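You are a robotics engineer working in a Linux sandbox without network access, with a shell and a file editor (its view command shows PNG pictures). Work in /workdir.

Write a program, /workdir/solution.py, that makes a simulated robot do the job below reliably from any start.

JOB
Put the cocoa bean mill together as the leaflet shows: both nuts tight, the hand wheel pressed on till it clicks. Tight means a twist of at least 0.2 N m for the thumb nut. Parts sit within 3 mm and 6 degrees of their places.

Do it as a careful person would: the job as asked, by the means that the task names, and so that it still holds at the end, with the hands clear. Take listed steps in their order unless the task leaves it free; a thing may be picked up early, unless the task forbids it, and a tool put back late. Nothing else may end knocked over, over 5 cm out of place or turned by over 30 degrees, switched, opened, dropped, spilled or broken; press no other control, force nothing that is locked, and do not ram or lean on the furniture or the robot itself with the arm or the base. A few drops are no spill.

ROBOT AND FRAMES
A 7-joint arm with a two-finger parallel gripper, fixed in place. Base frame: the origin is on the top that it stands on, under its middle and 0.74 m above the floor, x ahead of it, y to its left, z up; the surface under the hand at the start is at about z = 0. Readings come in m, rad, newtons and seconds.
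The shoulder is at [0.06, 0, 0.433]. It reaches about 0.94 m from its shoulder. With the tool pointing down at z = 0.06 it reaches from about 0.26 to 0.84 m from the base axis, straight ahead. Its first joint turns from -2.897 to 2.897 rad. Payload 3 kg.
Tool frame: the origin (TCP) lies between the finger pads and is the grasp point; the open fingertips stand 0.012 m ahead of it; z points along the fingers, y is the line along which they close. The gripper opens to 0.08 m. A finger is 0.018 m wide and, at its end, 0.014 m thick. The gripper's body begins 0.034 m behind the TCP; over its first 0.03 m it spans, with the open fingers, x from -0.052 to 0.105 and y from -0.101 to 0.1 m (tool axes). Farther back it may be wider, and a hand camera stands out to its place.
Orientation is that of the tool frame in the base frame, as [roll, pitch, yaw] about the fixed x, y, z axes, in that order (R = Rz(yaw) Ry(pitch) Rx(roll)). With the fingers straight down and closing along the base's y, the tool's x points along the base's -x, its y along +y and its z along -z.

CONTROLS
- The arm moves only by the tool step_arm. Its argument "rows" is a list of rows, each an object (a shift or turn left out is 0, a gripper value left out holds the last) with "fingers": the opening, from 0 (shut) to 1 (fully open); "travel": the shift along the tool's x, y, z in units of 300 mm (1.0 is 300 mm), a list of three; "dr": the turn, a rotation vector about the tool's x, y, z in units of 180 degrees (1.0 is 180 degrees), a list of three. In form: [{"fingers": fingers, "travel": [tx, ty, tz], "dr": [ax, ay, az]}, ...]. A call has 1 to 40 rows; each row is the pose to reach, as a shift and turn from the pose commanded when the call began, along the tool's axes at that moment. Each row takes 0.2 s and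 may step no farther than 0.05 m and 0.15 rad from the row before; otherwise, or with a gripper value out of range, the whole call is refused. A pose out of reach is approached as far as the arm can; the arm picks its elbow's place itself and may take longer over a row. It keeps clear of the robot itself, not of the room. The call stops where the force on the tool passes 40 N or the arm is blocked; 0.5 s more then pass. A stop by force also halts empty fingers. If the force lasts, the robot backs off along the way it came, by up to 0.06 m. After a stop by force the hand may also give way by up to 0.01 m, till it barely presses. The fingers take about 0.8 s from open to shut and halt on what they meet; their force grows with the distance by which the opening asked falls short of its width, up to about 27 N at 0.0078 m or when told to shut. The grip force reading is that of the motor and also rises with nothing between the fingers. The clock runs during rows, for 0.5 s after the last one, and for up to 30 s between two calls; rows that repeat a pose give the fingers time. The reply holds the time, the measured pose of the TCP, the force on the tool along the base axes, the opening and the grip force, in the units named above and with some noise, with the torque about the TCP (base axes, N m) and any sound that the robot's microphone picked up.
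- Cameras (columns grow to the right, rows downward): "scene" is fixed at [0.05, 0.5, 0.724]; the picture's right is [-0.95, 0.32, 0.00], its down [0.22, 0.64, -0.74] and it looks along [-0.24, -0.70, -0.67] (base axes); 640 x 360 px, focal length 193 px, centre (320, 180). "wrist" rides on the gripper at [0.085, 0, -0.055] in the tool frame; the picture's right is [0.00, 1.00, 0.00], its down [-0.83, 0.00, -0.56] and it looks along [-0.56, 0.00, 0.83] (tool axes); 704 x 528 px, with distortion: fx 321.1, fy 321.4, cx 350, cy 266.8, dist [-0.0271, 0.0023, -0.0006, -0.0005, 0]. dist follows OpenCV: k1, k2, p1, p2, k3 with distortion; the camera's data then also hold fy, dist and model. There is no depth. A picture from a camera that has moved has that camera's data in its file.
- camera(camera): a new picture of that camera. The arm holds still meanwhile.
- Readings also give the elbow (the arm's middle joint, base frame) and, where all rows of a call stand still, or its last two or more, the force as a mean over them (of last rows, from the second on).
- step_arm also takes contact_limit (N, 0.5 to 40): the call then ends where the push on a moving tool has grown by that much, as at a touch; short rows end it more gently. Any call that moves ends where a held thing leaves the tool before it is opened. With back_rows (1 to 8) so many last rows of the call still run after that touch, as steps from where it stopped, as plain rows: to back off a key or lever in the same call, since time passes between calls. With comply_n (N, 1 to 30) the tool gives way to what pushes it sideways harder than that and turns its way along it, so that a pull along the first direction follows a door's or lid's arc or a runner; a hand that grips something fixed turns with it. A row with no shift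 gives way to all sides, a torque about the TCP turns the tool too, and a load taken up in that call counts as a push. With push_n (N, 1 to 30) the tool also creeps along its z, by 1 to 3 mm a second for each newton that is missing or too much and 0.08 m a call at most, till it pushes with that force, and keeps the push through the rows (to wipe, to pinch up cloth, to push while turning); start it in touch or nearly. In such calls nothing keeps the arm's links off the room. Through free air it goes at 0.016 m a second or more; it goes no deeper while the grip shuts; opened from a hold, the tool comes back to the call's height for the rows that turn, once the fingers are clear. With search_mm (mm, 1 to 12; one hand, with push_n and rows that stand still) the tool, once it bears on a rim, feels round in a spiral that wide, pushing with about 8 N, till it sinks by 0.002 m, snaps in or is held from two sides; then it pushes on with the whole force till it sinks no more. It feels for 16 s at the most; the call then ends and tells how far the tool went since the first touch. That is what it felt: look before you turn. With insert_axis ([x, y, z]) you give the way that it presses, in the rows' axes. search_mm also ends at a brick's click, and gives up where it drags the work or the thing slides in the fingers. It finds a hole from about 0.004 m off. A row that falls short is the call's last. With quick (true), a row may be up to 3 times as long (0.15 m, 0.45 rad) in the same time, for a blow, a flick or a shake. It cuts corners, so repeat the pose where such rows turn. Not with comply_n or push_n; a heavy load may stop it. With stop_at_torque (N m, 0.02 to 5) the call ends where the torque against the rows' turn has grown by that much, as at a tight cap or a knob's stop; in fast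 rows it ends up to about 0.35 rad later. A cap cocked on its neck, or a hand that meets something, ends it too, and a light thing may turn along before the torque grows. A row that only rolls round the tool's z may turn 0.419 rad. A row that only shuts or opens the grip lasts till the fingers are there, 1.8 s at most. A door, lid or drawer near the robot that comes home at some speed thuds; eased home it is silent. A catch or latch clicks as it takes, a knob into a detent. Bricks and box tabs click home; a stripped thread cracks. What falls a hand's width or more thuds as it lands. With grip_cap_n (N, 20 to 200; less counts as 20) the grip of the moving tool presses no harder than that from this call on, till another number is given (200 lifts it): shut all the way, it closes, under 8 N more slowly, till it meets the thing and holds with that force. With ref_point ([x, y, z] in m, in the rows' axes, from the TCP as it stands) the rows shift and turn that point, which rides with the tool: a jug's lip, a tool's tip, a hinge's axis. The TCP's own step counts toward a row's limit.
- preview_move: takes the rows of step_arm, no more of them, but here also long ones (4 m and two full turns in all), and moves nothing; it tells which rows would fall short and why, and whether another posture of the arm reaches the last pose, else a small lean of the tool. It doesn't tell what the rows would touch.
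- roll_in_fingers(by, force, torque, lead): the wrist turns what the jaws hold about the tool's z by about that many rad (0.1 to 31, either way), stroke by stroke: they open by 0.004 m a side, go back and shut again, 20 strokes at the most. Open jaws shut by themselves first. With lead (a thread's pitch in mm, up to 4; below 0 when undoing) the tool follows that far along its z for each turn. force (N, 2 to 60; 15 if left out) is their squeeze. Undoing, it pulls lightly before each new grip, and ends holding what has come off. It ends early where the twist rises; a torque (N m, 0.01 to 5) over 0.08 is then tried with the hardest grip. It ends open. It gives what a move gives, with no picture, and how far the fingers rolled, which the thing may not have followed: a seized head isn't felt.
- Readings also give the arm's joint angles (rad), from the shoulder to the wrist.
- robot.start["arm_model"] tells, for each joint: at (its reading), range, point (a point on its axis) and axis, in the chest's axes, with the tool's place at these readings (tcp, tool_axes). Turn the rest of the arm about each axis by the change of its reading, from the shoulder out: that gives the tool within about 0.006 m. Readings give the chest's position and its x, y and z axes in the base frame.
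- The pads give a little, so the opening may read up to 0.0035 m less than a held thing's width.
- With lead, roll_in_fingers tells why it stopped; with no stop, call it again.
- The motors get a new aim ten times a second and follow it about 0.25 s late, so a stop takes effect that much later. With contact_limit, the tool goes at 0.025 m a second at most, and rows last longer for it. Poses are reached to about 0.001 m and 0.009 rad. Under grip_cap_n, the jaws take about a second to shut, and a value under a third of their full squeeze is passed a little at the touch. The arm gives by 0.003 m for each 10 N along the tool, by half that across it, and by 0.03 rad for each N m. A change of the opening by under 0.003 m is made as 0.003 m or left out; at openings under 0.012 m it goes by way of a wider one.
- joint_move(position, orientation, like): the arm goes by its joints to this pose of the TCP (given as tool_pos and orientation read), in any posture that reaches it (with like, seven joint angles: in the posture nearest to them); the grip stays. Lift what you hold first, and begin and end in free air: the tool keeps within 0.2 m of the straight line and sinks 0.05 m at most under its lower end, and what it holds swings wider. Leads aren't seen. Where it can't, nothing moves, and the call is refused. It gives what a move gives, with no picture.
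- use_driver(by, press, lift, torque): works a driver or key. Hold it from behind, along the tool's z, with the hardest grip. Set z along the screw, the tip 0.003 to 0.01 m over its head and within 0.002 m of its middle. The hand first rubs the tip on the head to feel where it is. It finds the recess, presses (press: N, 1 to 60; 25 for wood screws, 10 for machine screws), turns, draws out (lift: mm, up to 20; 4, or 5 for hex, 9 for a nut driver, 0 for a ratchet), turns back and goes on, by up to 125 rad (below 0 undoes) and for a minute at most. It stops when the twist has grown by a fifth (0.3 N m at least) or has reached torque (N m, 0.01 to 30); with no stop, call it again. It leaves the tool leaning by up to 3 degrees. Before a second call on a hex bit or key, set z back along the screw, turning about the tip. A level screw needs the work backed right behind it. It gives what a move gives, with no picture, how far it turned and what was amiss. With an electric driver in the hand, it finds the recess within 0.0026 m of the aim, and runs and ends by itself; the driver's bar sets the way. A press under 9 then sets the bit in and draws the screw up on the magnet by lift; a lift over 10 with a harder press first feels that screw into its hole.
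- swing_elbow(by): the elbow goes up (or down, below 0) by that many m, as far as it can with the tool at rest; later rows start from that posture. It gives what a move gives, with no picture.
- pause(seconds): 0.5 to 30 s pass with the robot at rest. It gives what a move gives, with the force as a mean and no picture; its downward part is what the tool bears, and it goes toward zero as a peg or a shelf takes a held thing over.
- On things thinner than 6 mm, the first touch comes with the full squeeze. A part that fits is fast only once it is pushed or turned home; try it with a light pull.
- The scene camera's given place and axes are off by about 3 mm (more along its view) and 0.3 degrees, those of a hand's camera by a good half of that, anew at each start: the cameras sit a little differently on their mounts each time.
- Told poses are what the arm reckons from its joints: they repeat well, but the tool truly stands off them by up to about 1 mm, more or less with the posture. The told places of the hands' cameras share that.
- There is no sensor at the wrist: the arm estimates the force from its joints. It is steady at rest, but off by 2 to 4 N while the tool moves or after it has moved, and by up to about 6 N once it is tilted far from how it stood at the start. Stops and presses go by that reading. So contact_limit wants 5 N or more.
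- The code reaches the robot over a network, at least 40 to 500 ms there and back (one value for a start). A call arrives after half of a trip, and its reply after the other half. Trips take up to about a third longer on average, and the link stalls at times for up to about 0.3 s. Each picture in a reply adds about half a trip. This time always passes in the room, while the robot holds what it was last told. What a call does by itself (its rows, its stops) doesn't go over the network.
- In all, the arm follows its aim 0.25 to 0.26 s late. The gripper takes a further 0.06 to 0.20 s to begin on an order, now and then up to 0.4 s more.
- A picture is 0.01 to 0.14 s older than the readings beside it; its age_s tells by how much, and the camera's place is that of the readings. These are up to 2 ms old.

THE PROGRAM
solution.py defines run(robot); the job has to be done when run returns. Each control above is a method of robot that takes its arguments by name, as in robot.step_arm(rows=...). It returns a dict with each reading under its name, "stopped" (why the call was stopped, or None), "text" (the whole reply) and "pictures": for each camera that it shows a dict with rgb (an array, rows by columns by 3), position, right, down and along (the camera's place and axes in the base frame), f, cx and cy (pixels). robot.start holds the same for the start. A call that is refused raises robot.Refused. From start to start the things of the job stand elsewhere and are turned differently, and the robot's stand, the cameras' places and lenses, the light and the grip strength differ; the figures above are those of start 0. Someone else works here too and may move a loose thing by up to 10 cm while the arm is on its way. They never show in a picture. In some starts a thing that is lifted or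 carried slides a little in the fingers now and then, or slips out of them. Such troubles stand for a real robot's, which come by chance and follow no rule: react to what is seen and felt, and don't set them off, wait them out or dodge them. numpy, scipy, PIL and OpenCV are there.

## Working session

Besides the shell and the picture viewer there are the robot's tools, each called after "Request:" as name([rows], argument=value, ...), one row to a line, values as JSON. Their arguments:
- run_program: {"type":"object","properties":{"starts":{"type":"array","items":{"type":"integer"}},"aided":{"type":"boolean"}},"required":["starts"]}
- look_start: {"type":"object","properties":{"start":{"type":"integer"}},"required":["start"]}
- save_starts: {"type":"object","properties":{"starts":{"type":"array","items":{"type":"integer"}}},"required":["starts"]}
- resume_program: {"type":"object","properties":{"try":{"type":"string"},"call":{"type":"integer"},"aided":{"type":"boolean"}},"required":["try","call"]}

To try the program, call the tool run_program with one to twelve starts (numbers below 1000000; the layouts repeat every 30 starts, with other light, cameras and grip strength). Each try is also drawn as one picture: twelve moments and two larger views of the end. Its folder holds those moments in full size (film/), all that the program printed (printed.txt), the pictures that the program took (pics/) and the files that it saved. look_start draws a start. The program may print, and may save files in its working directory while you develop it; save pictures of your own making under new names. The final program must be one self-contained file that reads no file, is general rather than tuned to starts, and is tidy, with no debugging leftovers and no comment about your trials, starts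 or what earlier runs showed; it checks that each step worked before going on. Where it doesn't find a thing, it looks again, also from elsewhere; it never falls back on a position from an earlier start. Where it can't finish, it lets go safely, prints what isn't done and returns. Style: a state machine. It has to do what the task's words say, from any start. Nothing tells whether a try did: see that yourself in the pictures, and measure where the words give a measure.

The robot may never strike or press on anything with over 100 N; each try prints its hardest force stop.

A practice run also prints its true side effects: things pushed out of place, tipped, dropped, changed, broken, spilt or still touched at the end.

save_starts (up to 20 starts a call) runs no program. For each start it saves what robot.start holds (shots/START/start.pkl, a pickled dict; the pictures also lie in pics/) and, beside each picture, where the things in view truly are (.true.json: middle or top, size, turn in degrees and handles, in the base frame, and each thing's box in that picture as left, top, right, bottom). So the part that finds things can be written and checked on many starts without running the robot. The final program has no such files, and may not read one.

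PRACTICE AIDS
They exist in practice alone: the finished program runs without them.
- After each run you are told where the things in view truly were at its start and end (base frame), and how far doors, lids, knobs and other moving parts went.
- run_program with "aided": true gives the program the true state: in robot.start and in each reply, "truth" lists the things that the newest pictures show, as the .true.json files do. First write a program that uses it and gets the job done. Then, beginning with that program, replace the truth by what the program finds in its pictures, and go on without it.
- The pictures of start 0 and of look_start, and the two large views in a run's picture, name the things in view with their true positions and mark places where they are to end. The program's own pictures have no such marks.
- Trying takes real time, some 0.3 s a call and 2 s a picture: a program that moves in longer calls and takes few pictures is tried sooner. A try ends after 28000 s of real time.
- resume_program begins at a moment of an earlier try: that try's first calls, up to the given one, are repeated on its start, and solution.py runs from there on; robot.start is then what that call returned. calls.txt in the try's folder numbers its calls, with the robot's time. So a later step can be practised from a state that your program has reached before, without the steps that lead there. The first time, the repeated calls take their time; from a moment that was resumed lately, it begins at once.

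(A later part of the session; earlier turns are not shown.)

```bash
cd /workdir && wc -l src/*.py dev/*.py && cat src/a_base.py src/b_shape.py src/c_view.py
```

```text
   81 src/a_base.py
  139 src/b_shape.py
  162 src/c_view.py
   53 src/d_parts.py
  153 src/e_find.py
   87 src/f_kin.py
   42 src/g_body.py
  172 src/h_arm.py
  104 src/i_kinds.py
  112 src/j_room.py
   15 dev/cal0.py
   38 dev/col.py
   25 dev/det1.py
   33 dev/det2.py
   23 dev/exp2.py
   50 dev/exp3.py
   46 dev/explib.py
   20 dev/fit_frame.py
   57 dev/fit_parts.py
   18 dev/fit_parts2.py
   14 dev/kin.py
   14 dev/lay2.py
   20 dev/lay3.py
    7 dev/layouts.py
   66 dev/lib.py
   43 dev/meas.py
    9 dev/mont.py
   16 dev/o2.py
   17 dev/o3.py
   16 dev/survey.py
   16 dev/t1.py
 1668 total
import copy
import functools
import itertools

import cv2
import numpy as np
from scipy.spatial import ConvexHull
from scipy.spatial.transform import Rotation

MM = 0.001
X_AXIS, Y_AXIS, Z_AXIS = np.eye(3)


# --------------------------------------------------------------------------
# Rigid transforms
# --------------------------------------------------------------------------

def unit(v):
    v = np.asarray(v, float)
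    return v / (np.linalg.norm(v, axis=-1, keepdims=True) + 1e-12)


def wrap(angle, period=2 * np.pi):
    return (angle + period / 2) % period - period / 2


def rotation(rotvec):
    return cv2.Rodrigues(np.asarray(rotvec, float))[0]


def rotvec_of(matrix):
    return Rotation.from_matrix(matrix[:3, :3]).as_rotvec()


def transform(position=(0, 0, 0), rot=None):
    pose = np.eye(4)
    pose[:3, 3] = position
    if rot is not None:
        pose[:3, :3] = rot
    return pose


def shift(x=0.0, y=0.0, z=0.0):
    return transform((x, y, z))


def turn(axis, angle):
    return transform(rot=rotation(np.asarray(axis, float) * angle))


def flat_pose(x, y, yaw, z=0.0):
    return shift(x, y, z) @ turn(Z_AXIS, yaw)


def twist(six):
    """The transform of a shift (first three) and a rotation vector (last three)."""
    return transform(six[:3], rotation(six[3:6]))


def inverse(pose):
    return transform(-pose[:3, :3].T @ pose[:3, 3], pose[:3, :3].T)


def apply(pose, points):
    return np.asarray(points, float) @ pose[:3, :3].T + pose[:3, 3]


def yaw_of(pose):
    return np.arctan2(pose[1, 0], pose[0, 0])


def gap(a, b):
    """Distance and angle between two poses."""
    return np.linalg.norm(a[:3, 3] - b[:3, 3]), np.linalg.norm(rotvec_of(inverse(a) @ b))


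def blend(a, b, share):
    rot = a[:3, :3] @ rotation(rotvec_of(inverse(a) @ b) * share)
    return transform(a[:3, 3] + share * (b[:3, 3] - a[:3, 3]), rot)


# --------------------------------------------------------------------------
# Shapes: unions of convex solids, with lines drawn on them
# --------------------------------------------------------------------------

WOOD, STEEL, BLACK, BRASS, RED, GREEN = range(6)


def box(x0, x1, y0, y1, z0, z1):
    return np.array(list(itertools.product((x0, x1), (y0, y1), (z0, z1))), float)


def ring(radius, z, x=0.0, y=0.0, sides=32):
    a = np.arange(sides) * 2 * np.pi / sides
    return np.c_[x + radius * np.cos(a), y + radius * np.sin(a), np.full(sides, z)]


def rod(radius, z0, z1, x=0.0, y=0.0, sides=32):
    return np.vstack([ring(radius, z0, x, y, sides), ring(radius, z1, x, y, sides)])


def oblong(half_x, half_y, z):
    return np.array([[-half_x, -half_y, z], [half_x, -half_y, z], [half_x, half_y, z], [-half_x, half_y, z]], float)


def mirrored(solids, axis):
    flip = np.ones(3)
    flip[axis] = -1
    return solids + [s * flip for s in solids]


class Boxes:
    """Boxes in any attitude, for telling how near things come to each other."""

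    FAR = 0.04

    def __init__(self, poses, halves):
        self.poses, self.halves = poses, halves

    @staticmethod
    def around(solids):
        low, high = (np.array([end(s, axis=0) for s in solids]) * MM for end in (np.min, np.max))
        return Boxes(np.array([shift(*middle) for middle in (low + high) / 2]), (high - low) / 2)

    @staticmethod
    def joined(many):
        return Boxes(np.concatenate([b.poses for b in many]), np.concatenate([b.halves for b in many]))

    def moved(self, pose):
        return Boxes(pose @ self.poses, self.halves)

    def distances(self, points):
        """From each point to each box: (points, boxes)."""
        rot = self.poses[:, :3, :3]
        local = np.tensordot(points, rot, (1, 1)) - np.einsum('ba,bak->bk', self.poses[:, :3, 3], rot)
        return np.linalg.norm(np.maximum(np.abs(local) - self.halves, 0), axis=2)

    def clearance(self, body, poses):
        """The least gap to these boxes of a body of boxes, at each of its poses; FAR at the most."""
        placed = (np.asarray(poses)[:, None] @ body.poses).reshape(-1, 4, 4)
        halves = np.tile(body.halves, (len(poses), 1))
        i, j = np.nonzero(self.distances(placed[:, :3, 3]) < np.linalg.norm(halves, axis=1)[:, None] + self.FAR)
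        ours, theirs = self.poses[j, :3, :3].transpose(0, 2, 1), placed[i, :3, :3].transpose(0, 2, 1)
        crossed = np.cross(ours[:, :, None], theirs[:, None] + 1e-6 * np.array([1, 2, 3])).reshape(-1, 9, 3)
        axes = unit(np.concatenate([ours, theirs, crossed], 1))
        apart = np.abs(axes @ (placed[i, :3, 3] - self.poses[j, :3, 3])[..., None])
        apart -= np.abs(axes @ ours.transpose(0, 2, 1)) @ self.halves[j, :, None]
        apart -= np.abs(axes @ theirs.transpose(0, 2, 1)) @ halves[i, :, None]
        least = np.full(len(poses), self.FAR)
        np.minimum.at(least, i // len(body.halves), apart.max(1)[:, 0])
        return least


class Shape:
    """Convex solids by their colour, and closed lines on their faces, all given by corner points in mm."""

    def __init__(self, coloured, lines=()):
        solids = [solid for group in coloured.values() for solid in group]
        self.colours = np.array([colour for colour, group in coloured.items() for _ in group])
        self.pieces = [solid * MM for solid in solids]
        self.corners = np.vstack(list(solids) + list(lines)) * MM
        planes, self.first_plane, edges, base = [], [], [], 0
        for solid in solids:
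            self.first_plane.append(len(planes))
            hull = ConvexHull(solid * MM)
            keys = [tuple(np.round(e, 5) + 0.0) for e in hull.equations]
            planes += [hull.equations[keys.index(k)] for k in dict.fromkeys(keys)]
            for i, neighbours in enumerate(hull.neighbors):
                for j in neighbours:
                    if i < j and hull.equations[i, :3] @ hull.equations[j, :3] < 0.9999:
                        a, b = set(hull.simplices[i]) & set(hull.simplices[j])
                        edges.append((base + a, base + b, *hull.equations[i, :3], *hull.equations[j, :3], 0))
            base += len(solid)
        for line in lines:
            edges += [(base + i, base + (i + 1) % len(line), 0, 0, 1, 0, 0, 1, 1) for i in range(len(line))]
            base += len(line)
        edges = np.array(edges, float)
        self.planes = np.array(planes)
        self.ends = edges[:, :2].astype(int)
        self.faces = edges[:, 2:8].reshape(-1, 2, 3)
        self.drawn = edges[:, 8] > 0
        self.sharp = np.sum(self.faces[:, 0] * self.faces[:, 1], 1) < 0.92
        self.low, self.high = self.corners.min(0), self.corners.max(0)
        self.boxes = Boxes.around(solids)

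    def cast(self, eye, rays):
        """How many ray lengths from the eye each ray first meets the shape, with the normal and colour there."""
        slope = rays @ self.planes[:, :3].T
        slope[np.abs(slope) < 1e-12] = 1e-12
        t = -(self.planes[:, :3] @ eye + self.planes[:, 3]) / slope
        entering = np.where(slope < 0, t, -np.inf)
        enter = np.maximum.reduceat(entering, self.first_plane, axis=1)
        leave = np.minimum.reduceat(np.where(slope > 0, t, np.inf), self.first_plane, axis=1)
        depth = np.where((enter < leave) & (enter > 0), enter, np.inf).min(1)
        face = np.argmax(entering == depth[:, None], axis=1)
        solid = np.searchsorted(self.first_plane, face, side='right') - 1
        return depth, self.planes[face, :3] * np.isfinite(depth)[:, None], self.colours[solid]

    def edge_samples(self, eye, spacing):
        """Samples (corner, corner, share between) of the edges that can be seen from the eye."""
        a, b = self.corners[self.ends[:, 0]], self.corners[self.ends[:, 1]]
        facing = np.einsum('efk,ek->ef', self.faces, eye - a) > 0
        shown = self.drawn | (facing[:, 0] != facing[:, 1]) | (self.sharp & facing[:, 0])
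        ends = self.ends[shown]
        counts = np.maximum(1, np.round(np.linalg.norm(b - a, axis=1)[shown] / spacing)).astype(int)
        edge = np.repeat(np.arange(len(ends)), counts)
        share = (np.arange(len(edge)) - np.repeat(np.cumsum(counts) - counts, counts) + 0.5) / counts[edge]
        a, b = self.corners[ends[edge, 0]], self.corners[ends[edge, 1]]
        rays = a + share[:, None] * (b - a) - eye
        aside = unit(np.cross(rays, b - a)) * 0.15 * MM
        near, near_face, _ = self.cast(eye, rays + aside)
        far, far_face, _ = self.cast(eye, rays - aside)
        slack = 1.5 * MM / np.linalg.norm(rays, axis=1)
        near, far = np.minimum(near, 9.0), np.minimum(far, 9.0)
        crease = (np.sum(near_face * far_face, 1) < 0.92) | (np.abs(near - far) > 2 * slack)
        keep = (np.minimum(near, far) > 1 - slack) & (crease | self.drawn[shown][edge])
        outline = np.maximum(near, far) == 9.0
        return ends[edge[keep]], share[keep], outline[keep]


# --------------------------------------------------------------------------
# Pictures, and fitting shapes to their edges
# --------------------------------------------------------------------------

class View:
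    """A picture with its camera's data. `mount` corrects the camera's told place."""

    def __init__(self, picture, mount=None):
        self.rgb = np.ascontiguousarray(picture['rgb'])
        self.height, self.width = self.rgb.shape[:2]
        u, _, vt = np.linalg.svd(np.c_[picture['right'], picture['down'], picture['along']])
        self.told = transform(picture['position'], u @ vt)
        self.focal = np.array([picture['f'], picture.get('fy', picture['f'])])
        self.centre = np.array([picture['cx'], picture['cy']]) - 0.5
        self.dist = np.array(picture.get('dist', np.zeros(5)), float)
        self.tone = cv2.GaussianBlur(self.rgb.astype(np.float32), (0, 0), 0.6)
        self.tone *= 128 / np.percentile(self.tone.max(2), 60)
        self.free = np.ones((self.height, self.width), bool)
        self.remount(np.zeros(6) if mount is None else mount)

    def remount(self, mount):
        self.pose = self.told @ twist(mount)
        self.eye = self.pose[:3, 3]

    def hide(self, pieces):
        """Masks out convex pieces, each given by its corners."""
        mask = self.free.astype(np.uint8)
        for piece in pieces:
            cv2.fillConvexPoly(mask, cv2.convexHull(np.round(self.project(piece)).astype(np.int32)), 0)
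        self.free = cv2.erode(mask, np.ones((5, 5))) > 0

    def project_local(self, points):
        x, y = (points[..., i] / np.maximum(points[..., 2], 1e-3) for i in (0, 1))
        k1, k2, p1, p2, k3 = self.dist
        r = np.minimum(x * x + y * y, 4.0)
        gain = 1 + r * (k1 + r * (k2 + r * k3))
        x, y = x * gain + 2 * p1 * x * y + p2 * (r + 2 * x * x), y * gain + 2 * p2 * x * y + p1 * (r + 2 * y * y)
        return np.stack([x, y], -1) * self.focal + self.centre

    def project(self, points):
        return self.project_local(apply(inverse(self.pose), points))

    def rays(self, pixels):
        matrix = np.array([[self.focal[0], 0, self.centre[0]], [0, self.focal[1], self.centre[1]], [0, 0, 1]])
        flat = cv2.undistortPoints(np.asarray(pixels, float).reshape(-1, 1, 2), matrix, self.dist)[:, 0]
        return np.c_[flat, np.ones(len(flat))] @ self.pose[:3, :3].T

    def on_level(self, pixels, z):
        rays = self.rays(pixels)
        return self.eye + rays * ((z - self.eye[2]) / np.minimum(rays[:, 2], -1e-3))[:, None]

    def shows(self, pixels, margin=3):
        u, v = pixels[..., 0], pixels[..., 1]
        inside = (u > margin) & (u < self.width - 1 - margin) & (v > margin) & (v < self.height - 1 - margin)
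        return inside & self.free[np.clip(v, 0, self.height - 1).astype(int), np.clip(u, 0, self.width - 1).astype(int)]

    def sample(self, pixels, image=None):
        image = self.tone if image is None else image
        grid = pixels.reshape(len(pixels), -1, 2).astype(np.float32)
        values = cv2.remap(image, grid[..., 0], grid[..., 1], cv2.INTER_LINEAR, borderMode=cv2.BORDER_REPLICATE)
        return values.reshape(pixels.shape[:-1] + image.shape[2:])


class Edges:
    """The edges that a shape at a pose should show in a view, less those hidden by other things."""

    def __init__(self, shape, pose, view, others=(), step=3.0):
        self.view = view
        eye = apply(inverse(pose), view.eye)
        spacing = step * np.linalg.norm(eye - (shape.low + shape.high) / 2) / view.focal[0]
        ends, share, outline = shape.edge_samples(eye, spacing)
        a, b = shape.corners[ends[:, 0]], shape.corners[ends[:, 1]]
        points = a + share[:, None] * (b - a)
        placed = apply(pose, points)
        keep = view.shows(view.project(placed)) & ((placed - view.eye) @ view.pose[:3, 2] > 0.02)
        for other, other_pose in others:
            if keep.any():
                back = inverse(other_pose)
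                other_eye = apply(back, view.eye)
                rays = apply(back, placed[keep]) - other_eye
                keep[keep] = other.cast(other_eye, rays)[0] > 1 - MM / np.linalg.norm(rays, axis=1)
        self.ends, self.share, self.outline = ends[keep], share[keep], outline[keep]
        self.points, self.tangents = points[keep], unit(b - a)[keep]

    def place(self, pose):
        placed = apply(pose, self.points)
        self.pixels = self.view.project(placed)
        self.along = unit(self.view.project(placed + self.tangents @ pose[:3, :3].T * 1e-4) - self.pixels)
        self.across = self.along[:, ::-1] * (1, -1)

    def measure(self, pose, reach):
        """Finds the picture's edge within `reach` pixels across each sample; gives its offset and strength."""
        self.place(pose)
        offsets = np.arange(-reach - 1.0, reach + 1.01, 0.5)
        grid = (self.pixels[:, None, None] + offsets[None, :, None, None] * self.across[:, None, None]
                + np.array([-1.0, 0.0, 1.0])[None, None, :, None] * self.along[:, None, None])
        profile = self.view.sample(grid).mean(2)
        slope = np.linalg.norm(profile[:, 2:] - profile[:, :-2], axis=2)
        left, mid, right = slope[:, :-2], slope[:, 1:-1], slope[:, 2:]
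        offsets = offsets[2:-2]
        worth = np.sqrt(mid) * ((mid >= left) & (mid > right)) * np.exp(-0.5 * (offsets / (0.7 * reach)) ** 2)
        at = np.arange(len(mid)), worth.argmax(1)
        fine = 0.25 * (left[at] - right[at]) / np.minimum(left[at] - 2 * mid[at] + right[at], -1e-6)
        self.offset = offsets[at[1]] + np.clip(fine, -0.25, 0.25)
        self.strength = np.where(worth[at] > 0, np.clip((mid[at] - 2.0) / 10.0, 0, 1), 0)
        self.found = self.pixels + self.offset[:, None] * self.across

    def misses(self, camera_from_shape):
        pixels = self.view.project_local(apply(camera_from_shape, self.points))
        return np.sum((pixels - self.found) * self.across, 1)


class Fit:
    """A shape's pose as fitted to pictures, and the share of its edge samples that the pictures bear out."""

    def __init__(self, pose, score, samples, mount=None):
        self.pose, self.score, self.samples, self.mount = pose, score, samples, mount


FLAT = (0.02, 0.02, 0, 0, 0, 0.3)
MOUNT_SPREAD = np.array([1.5 * MM] * 3 + [0.003] * 3)


def fit_shape(shape, pose, views, spread=FLAT, reaches=(5, 3, 2, 1.5), others=(), axes=None, mount=None):
    """Moves a shape onto its edges in the views.

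    `spread` tells how far the pose may be off along and about the `axes` (0 holds that axis); these are the
    base's at the shape's origin unless given. Given a `mount`, the camera's place on the hand is fitted as well.
    """
    axes = shift(*pose[:3, 3]) if axes is None else axes
    local = inverse(axes) @ pose
    spread = np.r_[spread, np.zeros(6) if mount is None else MOUNT_SPREAD]
    free = np.flatnonzero(spread)
    state = np.r_[np.zeros(6), np.zeros(6) if mount is None else mount]

    def misses(x):
        cameras = [e.view.pose if mount is None else e.view.told @ twist(x[6:]) for e in edges]
        return np.concatenate([e.misses(inverse(c) @ axes @ twist(x) @ local) for e, c in zip(edges, cameras)])

    for reach in reaches:
        edges = [e for e in (Edges(shape, pose, view, others) for view in views) if len(e.points) > 5]
        if not edges:
            return Fit(pose, 0.0, 0, mount)
        for e in edges:
            e.measure(pose, reach)
        strength = np.concatenate([e.strength * np.where(e.outline | (reach < 5), 1.0, 0.15) for e in edges])
        miss = misses(state)
        jac = np.stack([(misses(state + 1e-5 * np.eye(12)[i]) - miss) / 1e-5 for i in free], 1)
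        step, prior = np.zeros(len(free)), 2.0 / spread[free] ** 2
        for scale in (1.0, 0.6, 0.4, 0.3, 0.3, 0.3):
            weight = strength / (1 + ((miss + jac @ step) / (scale * reach + 0.15)) ** 2) ** 2
            step = -np.linalg.solve(jac.T @ (jac * weight[:, None]) + np.diag(prior),
                                    jac.T @ (weight * miss) + prior * state[free])
        state[free] += step
        pose = axes @ twist(state) @ local
        if mount is not None:
            for view in views:
                view.remount(state[6:])
    score = np.mean(strength * (np.abs(miss + jac @ step) < 0.5 * reaches[-1]))
    return Fit(pose, score, len(miss), None if mount is None else state[6:])
```

```bash
cd /workdir && cat src/d_parts.py src/e_find.py src/f_kin.py src/g_body.py
```

```text
# --------------------------------------------------------------------------
# The mill, in mm. Its own axes: x toward the hand wheel, y to the back, z up
# --------------------------------------------------------------------------

STUD_X, STUD_TOP = 51.0, 110.0
WALL_TOP = 61.8
ROLLER_Y, ROLLER_Z = 18.3, 74.6


def lying(points):
    """Lays a solid that was built along z along x."""
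    return points[:, [2, 0, 1]]


def rounded(half_x, half_y, radius, z):
    a = np.radians([0, 30, 60, 90])
    arc = np.c_[half_x - radius + radius * np.cos(a), half_y - radius + radius * np.sin(a), np.full(4, z)]
    return np.vstack([arc, (arc * (-1, 1, 1))[::-1], arc * (-1, -1, 1), (arc * (1, -1, 1))[::-1]])


FRAME = Shape({
    GREEN: [box(-81.8, 81.8, -56, 56, 0, 5.6), box(-43.2, 43.2, 49.8, 52, 5.6, 40)]
    + mirrored([box(43.2, 58.8, -51.7, 51.7, 5.6, WALL_TOP)]
               + mirrored([box(43.2, 58.8, 33.8, 41, WALL_TOP, 85.8)], 1), 0)
    + mirrored([box(-43.2, 43.2, 36.1, 40.4, 40, 50), box(-43.2, 43.2, 46.9, 52, 40, 50),
                box(-43.2, 43.2, 36.1, 52, 40, 44)], 1),
    STEEL: mirrored([np.vstack([rod(3.9, WALL_TOP, STUD_TOP - 1.5, STUD_X, 0, 16), ring(3, STUD_TOP, STUD_X, 0, 16)])]
                    + mirrored([rod(5.8, 5.6, 10.8, 71.2, 44.1, 12)], 1), 0)})
BLOCK = Shape({
    BRASS: [box(-8, 8, -33, 33, 0, 7.8), box(-8, 8, -12, 12, 7.8, 18)]
    + mirrored([np.vstack([box(-8, 8, 24.4, 33, 7.8, 15), box(-8, 8, 26.1, 33, 15, 18)[1::2]])], 1)},
    [oblong(4.4, 4.4, 18), oblong(4.4, 4.4, 0)])
BAR = Shape({STEEL: [box(-8, 8, -33, 33, 0, 12)]}, [ring(4.75, 12, sides=20), ring(4.75, 0, sides=20)])
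NUT = Shape({BLACK: [rod(13.3, 3, 15), rod(7, 0, 3, sides=20)]}, [ring(4.1, 15, sides=20), ring(4.1, 0, sides=20)])
ROLLER_STEEL = [lying(solid) for solid in [rod(18, -24.8, 24.8), rod(5, -60, 60, sides=20)]
                + mirrored([rod(8, 39.2, 41, sides=20)], 2)]
IDLE_ROLLER = Shape({STEEL: ROLLER_STEEL})
DRIVE_ROLLER = Shape({STEEL: ROLLER_STEEL, BRASS: [lying(np.vstack([rod(4, 60, 75, sides=20), ring(2.8, 78, sides=20)]))]})
WHEEL = Shape({RED: [rod(28.7, 16, 27.2, sides=48), rod(11, 0, 16)]})
HOPPER = Shape({
    STEEL: mirrored([box(-41.7, 41.7, 42.3, 45, 0, 55.3)], 1)
    + [box(-33, 33, -45, 45, 53.3, 55.3), np.vstack([oblong(25, 12.3, 55.3), oblong(34, 51.3, 100.5)])],
    BLACK: [box(-32.4, 32.4, -5.8, 5.8, 99, 107.2)]},
    [oblong(31, 48, 100.5)])
PAN = Shape({STEEL: [np.vstack([rounded(41.2, 47.8, 3.7, 0), rounded(41.2, 47.8, 3.7, 29.8)])],
             BLACK: [box(-8.6, 8.6, -69.5, -47, 8, 26.3)]}, [rounded(38.8, 45.4, 2.7, 29.8)])
REST = Shape({
    STEEL: [box(-61.8, 61.8, -50, 50, 0, 6)]
    + mirrored([box(46, 58, -27, 27, 6, 30), box(46, 58, -50, 50, 6, 22)]
               + mirrored([box(46, 58, 39, 50, 6, 30)], 1), 0)})
LEAFLET = Shape({STEEL: [np.vstack([oblong(210, 96.5, 0), box(-210, 210, 37, 39, 264, 265)])]})


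# --------------------------------------------------------------------------
# Finding things that stand on the table
# --------------------------------------------------------------------------

# Each hue's stretch in (log red/green, log green/blue), measured from the table's wood.
HUES = {WOOD: ((-0.09, -0.17), (0.06, 0.1)), STEEL: ((-0.35, -0.5), (-0.27, -0.4)), BRASS: ((-0.2, 0.24), (-0.03, 0.8)),
        RED: ((0.15, -0.43), (0.85, -0.3)), GREEN: ((-0.5, -0.33), (-0.95, -0.15))}


def colour_shares(view):
    """For each pixel, how far it has each of the colours: (rows, columns, 6)."""
    level = np.log(cv2.GaussianBlur(view.rgb.astype(np.float32), (0, 0), 0.8) + 4)
    hue = level[..., :2] - level[..., 1:]
    wooden = (hue[..., 0] > 0.2) & (hue[..., 1] > 0.3) & (hue[..., 1] < 0.75) & view.free
    wood = np.median(level[wooden], 0) if wooden.mean() > 0.02 else np.log([160, 112, 65], dtype=np.float32)
    hue -= wood[:2] - wood[1:]
    shares = np.zeros(hue.shape[:2] + (6,), np.float32)
    for colour, (a, b) in HUES.items():
        along, off = np.subtract(b, a, dtype=np.float32), hue - np.float32(a)
        off -= np.clip(off @ along / (along @ along), 0, 1)[..., None] * along
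        shares[..., colour] = np.exp(-np.linalg.norm(off, axis=2) / 0.03)
    shares /= shares.sum(2, keepdims=True) + 1e-30
    light = level[..., 1] - wood[1]
    shares[..., BLACK] = shares[..., STEEL] * np.clip((0.25 - light) / 0.4, 0, 1)
    shares[..., STEEL] *= np.clip((light + 0.75) / 0.35, 0, 1)
    return shares


class Stencil:
    """Spots and edges that a shape shows from above when it lies in a given way."""

    def __init__(self, shape, lie=None, ringed=True, keep=lambda points: points[:, 2] > -1):
        self.shape, self.lie = shape, np.eye(4) if lie is None else lie
        corners, back = apply(self.lie, shape.corners), inverse(self.lie)
        low, high = corners.min(0)[:2] - 0.012, corners.max(0)[:2] + 0.012
        grid = np.stack(np.meshgrid(*(np.arange(a, b, 0.002) for a, b in zip(low, high)), [0.0]), -1)[:, :, 0]
        top = np.array([0, 0, 30.0])
        depth, _, colours = shape.cast(apply(back, top), (grid.reshape(-1, 3) - top) @ back[:3, :3].T)
        hit = np.isfinite(depth)
        spots = grid.reshape(-1, 3) + np.where(hit, 1 - depth, 0)[:, None] * top
        outside = cv2.distanceTransform((~hit).reshape(grid.shape[:2]).astype(np.uint8), cv2.DIST_L2, 3).ravel()
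        colours = np.where(hit, colours, np.where(ringed & (outside > 2.2) & (outside < 5), WOOD, -1))
        colours[~keep(spots)] = -1
        main = np.bincount(colours[colours > WOOD]).argmax()
        chosen, weights = [], []
        for colour in np.unique(colours[colours >= 0]):
            own = np.flatnonzero(colours == colour)
            count = min(len(own), 70 if colour in (WOOD, main) else 15)
            chosen.append(np.random.default_rng(0).choice(own, count, replace=False))
            weights.append(np.full(count, (1.0 if colour in (WOOD, main) else min(0.6, len(own) / 50)) / count))
        chosen, weights = np.concatenate(chosen), np.concatenate(weights)
        self.main, self.spots, self.colours, self.weights = main, spots[chosen], colours[chosen], weights / weights.sum()
        self.radius = np.linalg.norm(self.spots[:, :2], axis=1).max()
        ends, share, _ = shape.edge_samples(apply(back, top + (0.01, 0.02, 0)), self.radius / 14)
        a, b = corners[ends[:, 0]], corners[ends[:, 1]]
        points = a + share[:, None] * (b - a)
        level = (np.abs(unit(b - a)[:, 2]) < 0.9) & keep(points)
        self.edges, self.normals = points[level], np.arctan2(b[level, 0] - a[level, 0], a[level, 1] - b[level, 1])


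class Chart:
    """A view laid flat on the table, as colour shares and edge directions."""

    CELL, REACH = 0.002, 1.5

    def __init__(self, view):
        self.view = view
        self.size = int(2 * min(self.REACH * view.eye[2], 0.6) / self.CELL)
        self.origin = view.eye[:2] - self.size * self.CELL / 2
        axis = np.arange(self.size) * self.CELL
        points = np.stack(np.meshgrid(self.origin[0] + axis, self.origin[1] + axis, [0.0]), -1)[:, :, 0]
        pixels = view.project(points)
        seen = view.shows(pixels) & (unit(points - view.eye) @ view.pose[:3, 2] > 0.55)
        shares = colour_shares(view)
        shares = np.dstack([view.sample(pixels, np.ascontiguousarray(shares[..., i:i + 3])) for i in (0, 3)])
        flat = np.log(view.sample(pixels) + 10)
        dx, dy = (cv2.Sobel(flat, cv2.CV_32F, *order) / 8 for order in ((1, 0), (0, 1)))
        doubled = np.dstack([np.sum(dx * dx - dy * dy, 2), np.sum(2 * dx * dy, 2)])
        doubled /= np.linalg.norm(doubled, axis=2, keepdims=True) + 0.006
        self.layers = np.dstack([shares, cv2.GaussianBlur(doubled, (0, 0), 0.8)]) * seen[..., None]
        self.layers[[0, -1]] = self.layers[:, [0, -1]] = 0

    def cast_down(self, points):
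        """The cells on which points appear."""
        eye = self.view.eye
        scale = eye[2] / np.maximum(eye[2] - points[..., 2:], 0.01)
        return (eye[:2] + (points[..., :2] - eye[:2]) * scale - self.origin) / self.CELL

    def without(self, things):
        """A copy in which the given (shape, pose) pairs are blanked."""
        blank = np.zeros((self.size, self.size), np.uint8)
        for shape, pose in things:
            for piece in shape.pieces:
                cells = np.clip(self.cast_down(apply(pose, piece)), -2e4, 2e4)
                cv2.fillConvexPoly(blank, cv2.convexHull(np.round(cells).astype(np.int32)), 1)
        chart = copy.copy(self)
        chart.layers = self.layers.copy()
        chart.layers[blank > 0] = np.eye(8)[WOOD] * 0.7
        return chart

    def cells(self, places, points):
        """Where in the flattened layers points fall when they are put at each of the places (x, y, yaw)."""
        eye = self.view.eye
        scale = (eye[2] / np.maximum(eye[2] - points[:, 2], 0.01) / self.CELL).astype(np.float32)
        weights = np.c_[places[:, :2] - eye[:2], np.cos(places[:, 2]), np.sin(places[:, 2])].astype(np.float32)
        x, y, one, nil = points[:, 0], points[:, 1], np.ones(len(points)), np.zeros(len(points))
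        column, row = (np.clip(weights @ (np.float32(terms) * scale) + (self.size / 2 + 0.5), 0, self.size - 1)
                       .astype(np.int32) for terms in ([one, nil, x, -y], [nil, one, y, x]))
        return (row * self.size + column) * 8

    def colour_scores(self, stencil, places, thin=1):
        weights = np.float32(stencil.weights[::thin] / stencil.weights[::thin].sum())
        return self.layers.take(self.cells(places, stencil.spots[::thin]) + stencil.colours[::thin]) @ weights

    def scores(self, stencil, places):
        """How well the stencil matches at the places, up to about 1."""
        cells, angle = self.cells(places, stencil.edges), np.float32(2 * (stencil.normals + places[:, 2:]))
        edge = self.layers.take(cells + 6) * np.cos(angle) + self.layers.take(cells + 7) * np.sin(angle)
        return 0.65 * self.colour_scores(stencil, places) + 0.6 * edge.mean(1)

    def polish(self, stencil, places, step):
        """The best place near the given ones, which are about a step apart, as (score, pose)."""
        moves = np.array(list(itertools.product((0, -1, 1), repeat=3))) * (step, step, 1.5 * step / stencil.radius)
        scores = self.scores(stencil, places)
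        for share in (0.5, 0.25, 0.12):
            places = (places[np.argsort(-scores)[:16], None] + share * moves).reshape(-1, 3)
            scores = self.scores(stencil, places)
        return scores.max(), flat_pose(*places[scores.argmax()]) @ stencil.lie

    def search(self, stencil, turns, count=3):
        """The best few places for a stencil that looks the same after every `turns` rad."""
        step = float(np.clip(stencil.radius / 9, 0.003, 0.012))
        axis = np.arange(0, self.size * self.CELL, step)
        places = np.stack(np.meshgrid(self.origin[0] + axis, self.origin[1] + axis, [0.0]), -1).reshape(-1, 3)
        height = stencil.spots[stencil.colours == stencil.main, 2].mean()
        middle = self.cells(places, np.array([[0, 0, height]]))[:, 0] // 8
        for colour, reach, least in ((stencil.main, 0.4, 0.15), (WOOD, 1.2, 0.2)):
            size = 2 * int(reach * stencil.radius / self.CELL) + 1
            keep = cv2.blur(self.layers[..., colour], (size, size)).take(middle) > least
            places, middle = places[keep], middle[keep]
        yaws = np.arange(0, max(turns, 1e-6), 1.5 * step / stencil.radius)
        places = (places[:, None] + yaws[:, None] * Z_AXIS).reshape(-1, 3)
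        found = []
        if len(places):
            batches = np.array_split(places, len(places) // 2000 + 1)
            scores = np.concatenate([self.colour_scores(stencil, batch, thin=2) for batch in batches])
            while len(found) < count and scores.max() > 0.5:
                close = np.linalg.norm(places[:, :2] - places[scores.argmax(), :2], axis=1) < 0.6 * stencil.radius
                found.append(self.polish(stencil, places[close][np.argsort(-scores[close])[:200]], step))
                scores[close] = 0
        return found


# --------------------------------------------------------------------------
# The arm's kinematics (all functions take many postures at once)
# --------------------------------------------------------------------------

class Kinematics:
    """The arm's chain, worked back to the posture in which all joints read zero."""

    JOINT_MARGIN = 0.05
    LEAST_ELBOW = 0.53
    MOST_ELBOW = 2.98

    def __init__(self, start):
        model = start['arm_model']
        points = np.array(model['point']) + start['chest position']
        axes = unit(model['axis'])
        tool = transform(np.add(model['tcp'], start['chest position']), np.array(model['tool_axes']).T)
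        for i in reversed(range(7)):
            undo = shift(*points[i]) @ turn(axes[i], -model['at'][i]) @ shift(*-points[i])
            tool = undo @ tool
            points[i + 1:], axes[i + 1:] = apply(undo, points[i + 1:]), axes[i + 1:] @ undo[:3, :3].T
        u, _, vt = np.linalg.svd(tool[:3, :3])
        self.tool = transform(tool[:3, 3], u @ vt)
        self.points, self.axes, self.shoulder = points, axes, points[0]
        self.skew = np.array([np.cross(np.eye(3), a) for a in axes])
        self.low, self.high = np.array(model['range']).T + np.array([[1], [-1]]) * self.JOINT_MARGIN
        self.low[3], self.high[3] = self.LEAST_ELBOW, self.MOST_ELBOW

    def links(self, q):
        """How each of the seven links has moved from the zero posture: (n, 7, 4, 4)."""
        q = np.atleast_2d(q)[:, :, None, None]
        rot = np.eye(3) + np.sin(q) * self.skew + (1 - np.cos(q)) * (self.skew @ self.skew)
        moves = np.zeros(rot.shape[:2] + (4, 4))
        moves[..., :3, :3], moves[..., 3, 3] = rot, 1
        moves[..., :3, 3] = self.points - np.einsum('njab,jb->nja', rot, self.points)
        for i in range(1, 7):
            moves[:, i] = moves[:, i - 1] @ moves[:, i]
        return moves

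    def forward(self, q):
        return self.links(q)[:, 6] @ self.tool

    def awkwardness(self, q):
        """Least with the elbow up, the forearm unrolled and all joints far from their ends."""
        room = np.minimum(q - self.low, self.high - q)
        return 0.6 * q[..., 2] ** 2 + 0.08 * q[..., 4] ** 2 + np.sum(np.maximum(0, 1 - room / 0.35) ** 2, -1)

    def solve(self, goals, seeds, rounds=40, relax=True):
        """Damped least squares from the seeds; gives the postures and which of them reach their goals."""
        q = np.array(seeds, float)
        for n in range(rounds + 1):
            links = self.links(q)
            tool = links[:, 6] @ self.tool
            off = Rotation.from_matrix(goals[:, :3, :3] @ tool[:, :3, :3].transpose(0, 2, 1)).as_rotvec()
            error = np.c_[goals[:, :3, 3] - tool[:, :3, 3], 0.25 * off]
            if n == rounds:
                return q, np.linalg.norm(error, axis=1) < 0.3 * MM
            axes = np.einsum('njab,jb->nja', links[..., :3, :3], self.axes)
            points = np.einsum('njab,jb->nja', links[..., :3, :3], self.points) + links[..., :3, 3]
            jac = np.concatenate([np.cross(axes, tool[:, None, :3, 3] - points), 0.25 * axes], 2)
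            wish = np.zeros_like(q)
            if relax and n < rounds - 8:
                wish = np.maximum(0, 1 - (q - self.low) / 0.35) - np.maximum(0, 1 - (self.high - q) / 0.35)
                wish = 0.15 * wish - q * (0, 0, 0.15, 0, 0.02, 0, 0)
            for _ in range(2):
                rest = error - np.einsum('njk,nj->nk', jac, wish)
                gram = jac.transpose(0, 2, 1) @ jac + np.eye(6) * (1e-5 + 0.02 * np.sum(error ** 2, 1))[:, None, None]
                step = wish + (jac @ np.linalg.solve(gram, rest[..., None]))[..., 0]
                pinned = ((q <= self.low) & (step < 0)) | ((q >= self.high) & (step > 0))
                if not pinned.any():
                    break
                jac, wish = jac * ~pinned[..., None], wish * ~pinned
            step /= np.maximum(1, np.abs(step).max(1, keepdims=True) / 0.4)
            q = np.clip(q + step, self.low, self.high)

    def postures(self, goals):
        """Several postures for each goal: (n, k, 7), and which of them reach it."""
        goals = np.asarray(goals)
        wrist = goals[:, :3, 3] - 0.2 * goals[:, :3, 2] - self.shoulder
        seeds = np.tile([0, 0.3, 0, 2.0, 0, 0.8, 0], (len(goals), 6, 1))
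        seeds[..., 0] = np.arctan2(wrist[:, 1], wrist[:, 0])[:, None]
        seeds[..., 4] = 0, 0, 1.3, 1.3, -1.3, -1.3
        seeds[..., 6] = -2.4, 0.8, -2.9, 0.0, -1.6, 1.3
        q, reached = self.solve(np.repeat(goals, 6, 0), seeds.reshape(-1, 7))
        reached &= (np.abs(q[:, 2]) < 1.3) & (q[:, 1] < 1.5)
        return q.reshape(-1, 6, 7), reached.reshape(-1, 6)


# --------------------------------------------------------------------------
# The robot's own body, in mm
# --------------------------------------------------------------------------

WIDEST = 0.08

# The gripper without its fingers, in the tool's axes, with 3 mm to spare.
HAND = Boxes.around([box(-24, 24, -105, 105, -55, -31.5), box(-34, 34, -106, 106, -108, -55),
                     box(-56, -29, -20, 20, -80, -38), box(63, 110, -19, 19, -83, -42),
                     box(25, 75, -11, 11, -99, -59), box(-25, 25, -97, 103, -159, -105)])

# Balls round the arm's links at the zero posture: link, x, y, z, radius.
ARM_BALLS = np.array([
    (2, 60, 0, 620, 70), (2, 70, 0, 700, 75), (3, 142, 45, 749, 75), (3, 142, -45, 749, 75), (3, 70, 0, 830, 75),
    (4, 60, 0, 900, 65), (4, 60, 45, 975, 55), (4, 60, 75, 1055, 50), (4, 60, 72, 1133, 68),
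    (5, 60, 0, 1133, 62), (5, 16, 0, 1128, 62), (5, -28, 0, 1115, 60), (5, -28, 0, 1165, 54),
    (6, -28, 0, 1205, 54)], float)

# The stand's plate, foot and pole, and the arm's column, in the base frame.
STAND = Shape({BLACK: [box(-202, 152, -135, 215, 66, 102), box(-115, 115, -80, 80, 0, 66),
                       box(-80, 80, -115, 115, 0, 66), box(-205, -135, 135, 205, 100, 1400),
                       box(-95, 135, -95, 95, 100, 330)]})


def fingers(opening):
    inner = opening / MM / 2
    return mirrored([box(-9, 9, inner, inner + 14.5, -7, 12), box(-10.5, 10.5, inner + 3, inner + 26.5, -34, -7)], 1)


def gripper(opening, load=None):
    """The boxes of the hand, its fingers and what they hold."""
    return Boxes.joined([HAND, Boxes.around(fingers(opening))] + ([] if load is None else [load]))


def finger_outlines(opening):
    """The convex pieces of both fingers as they look in a picture."""
    def level(z, inner, outer, half):
        return box(-half, half, opening / MM / 2 + inner, opening / MM / 2 + outer, z, z)
    pieces = [np.vstack([level(12.5, -0.3, 12.5, 9.3), level(-6.5, -0.3, 15, 9.3)]),
              np.vstack([level(-5, 4, 15.5, 9.5), level(-24, 10, 27, 11), level(-36, 10, 27, 11)]),
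              np.vstack([level(-24, 8, 27, 11), level(-45, -2, 27, 11)])]
    return [piece * MM for piece in mirrored(pieces, 1)]
```

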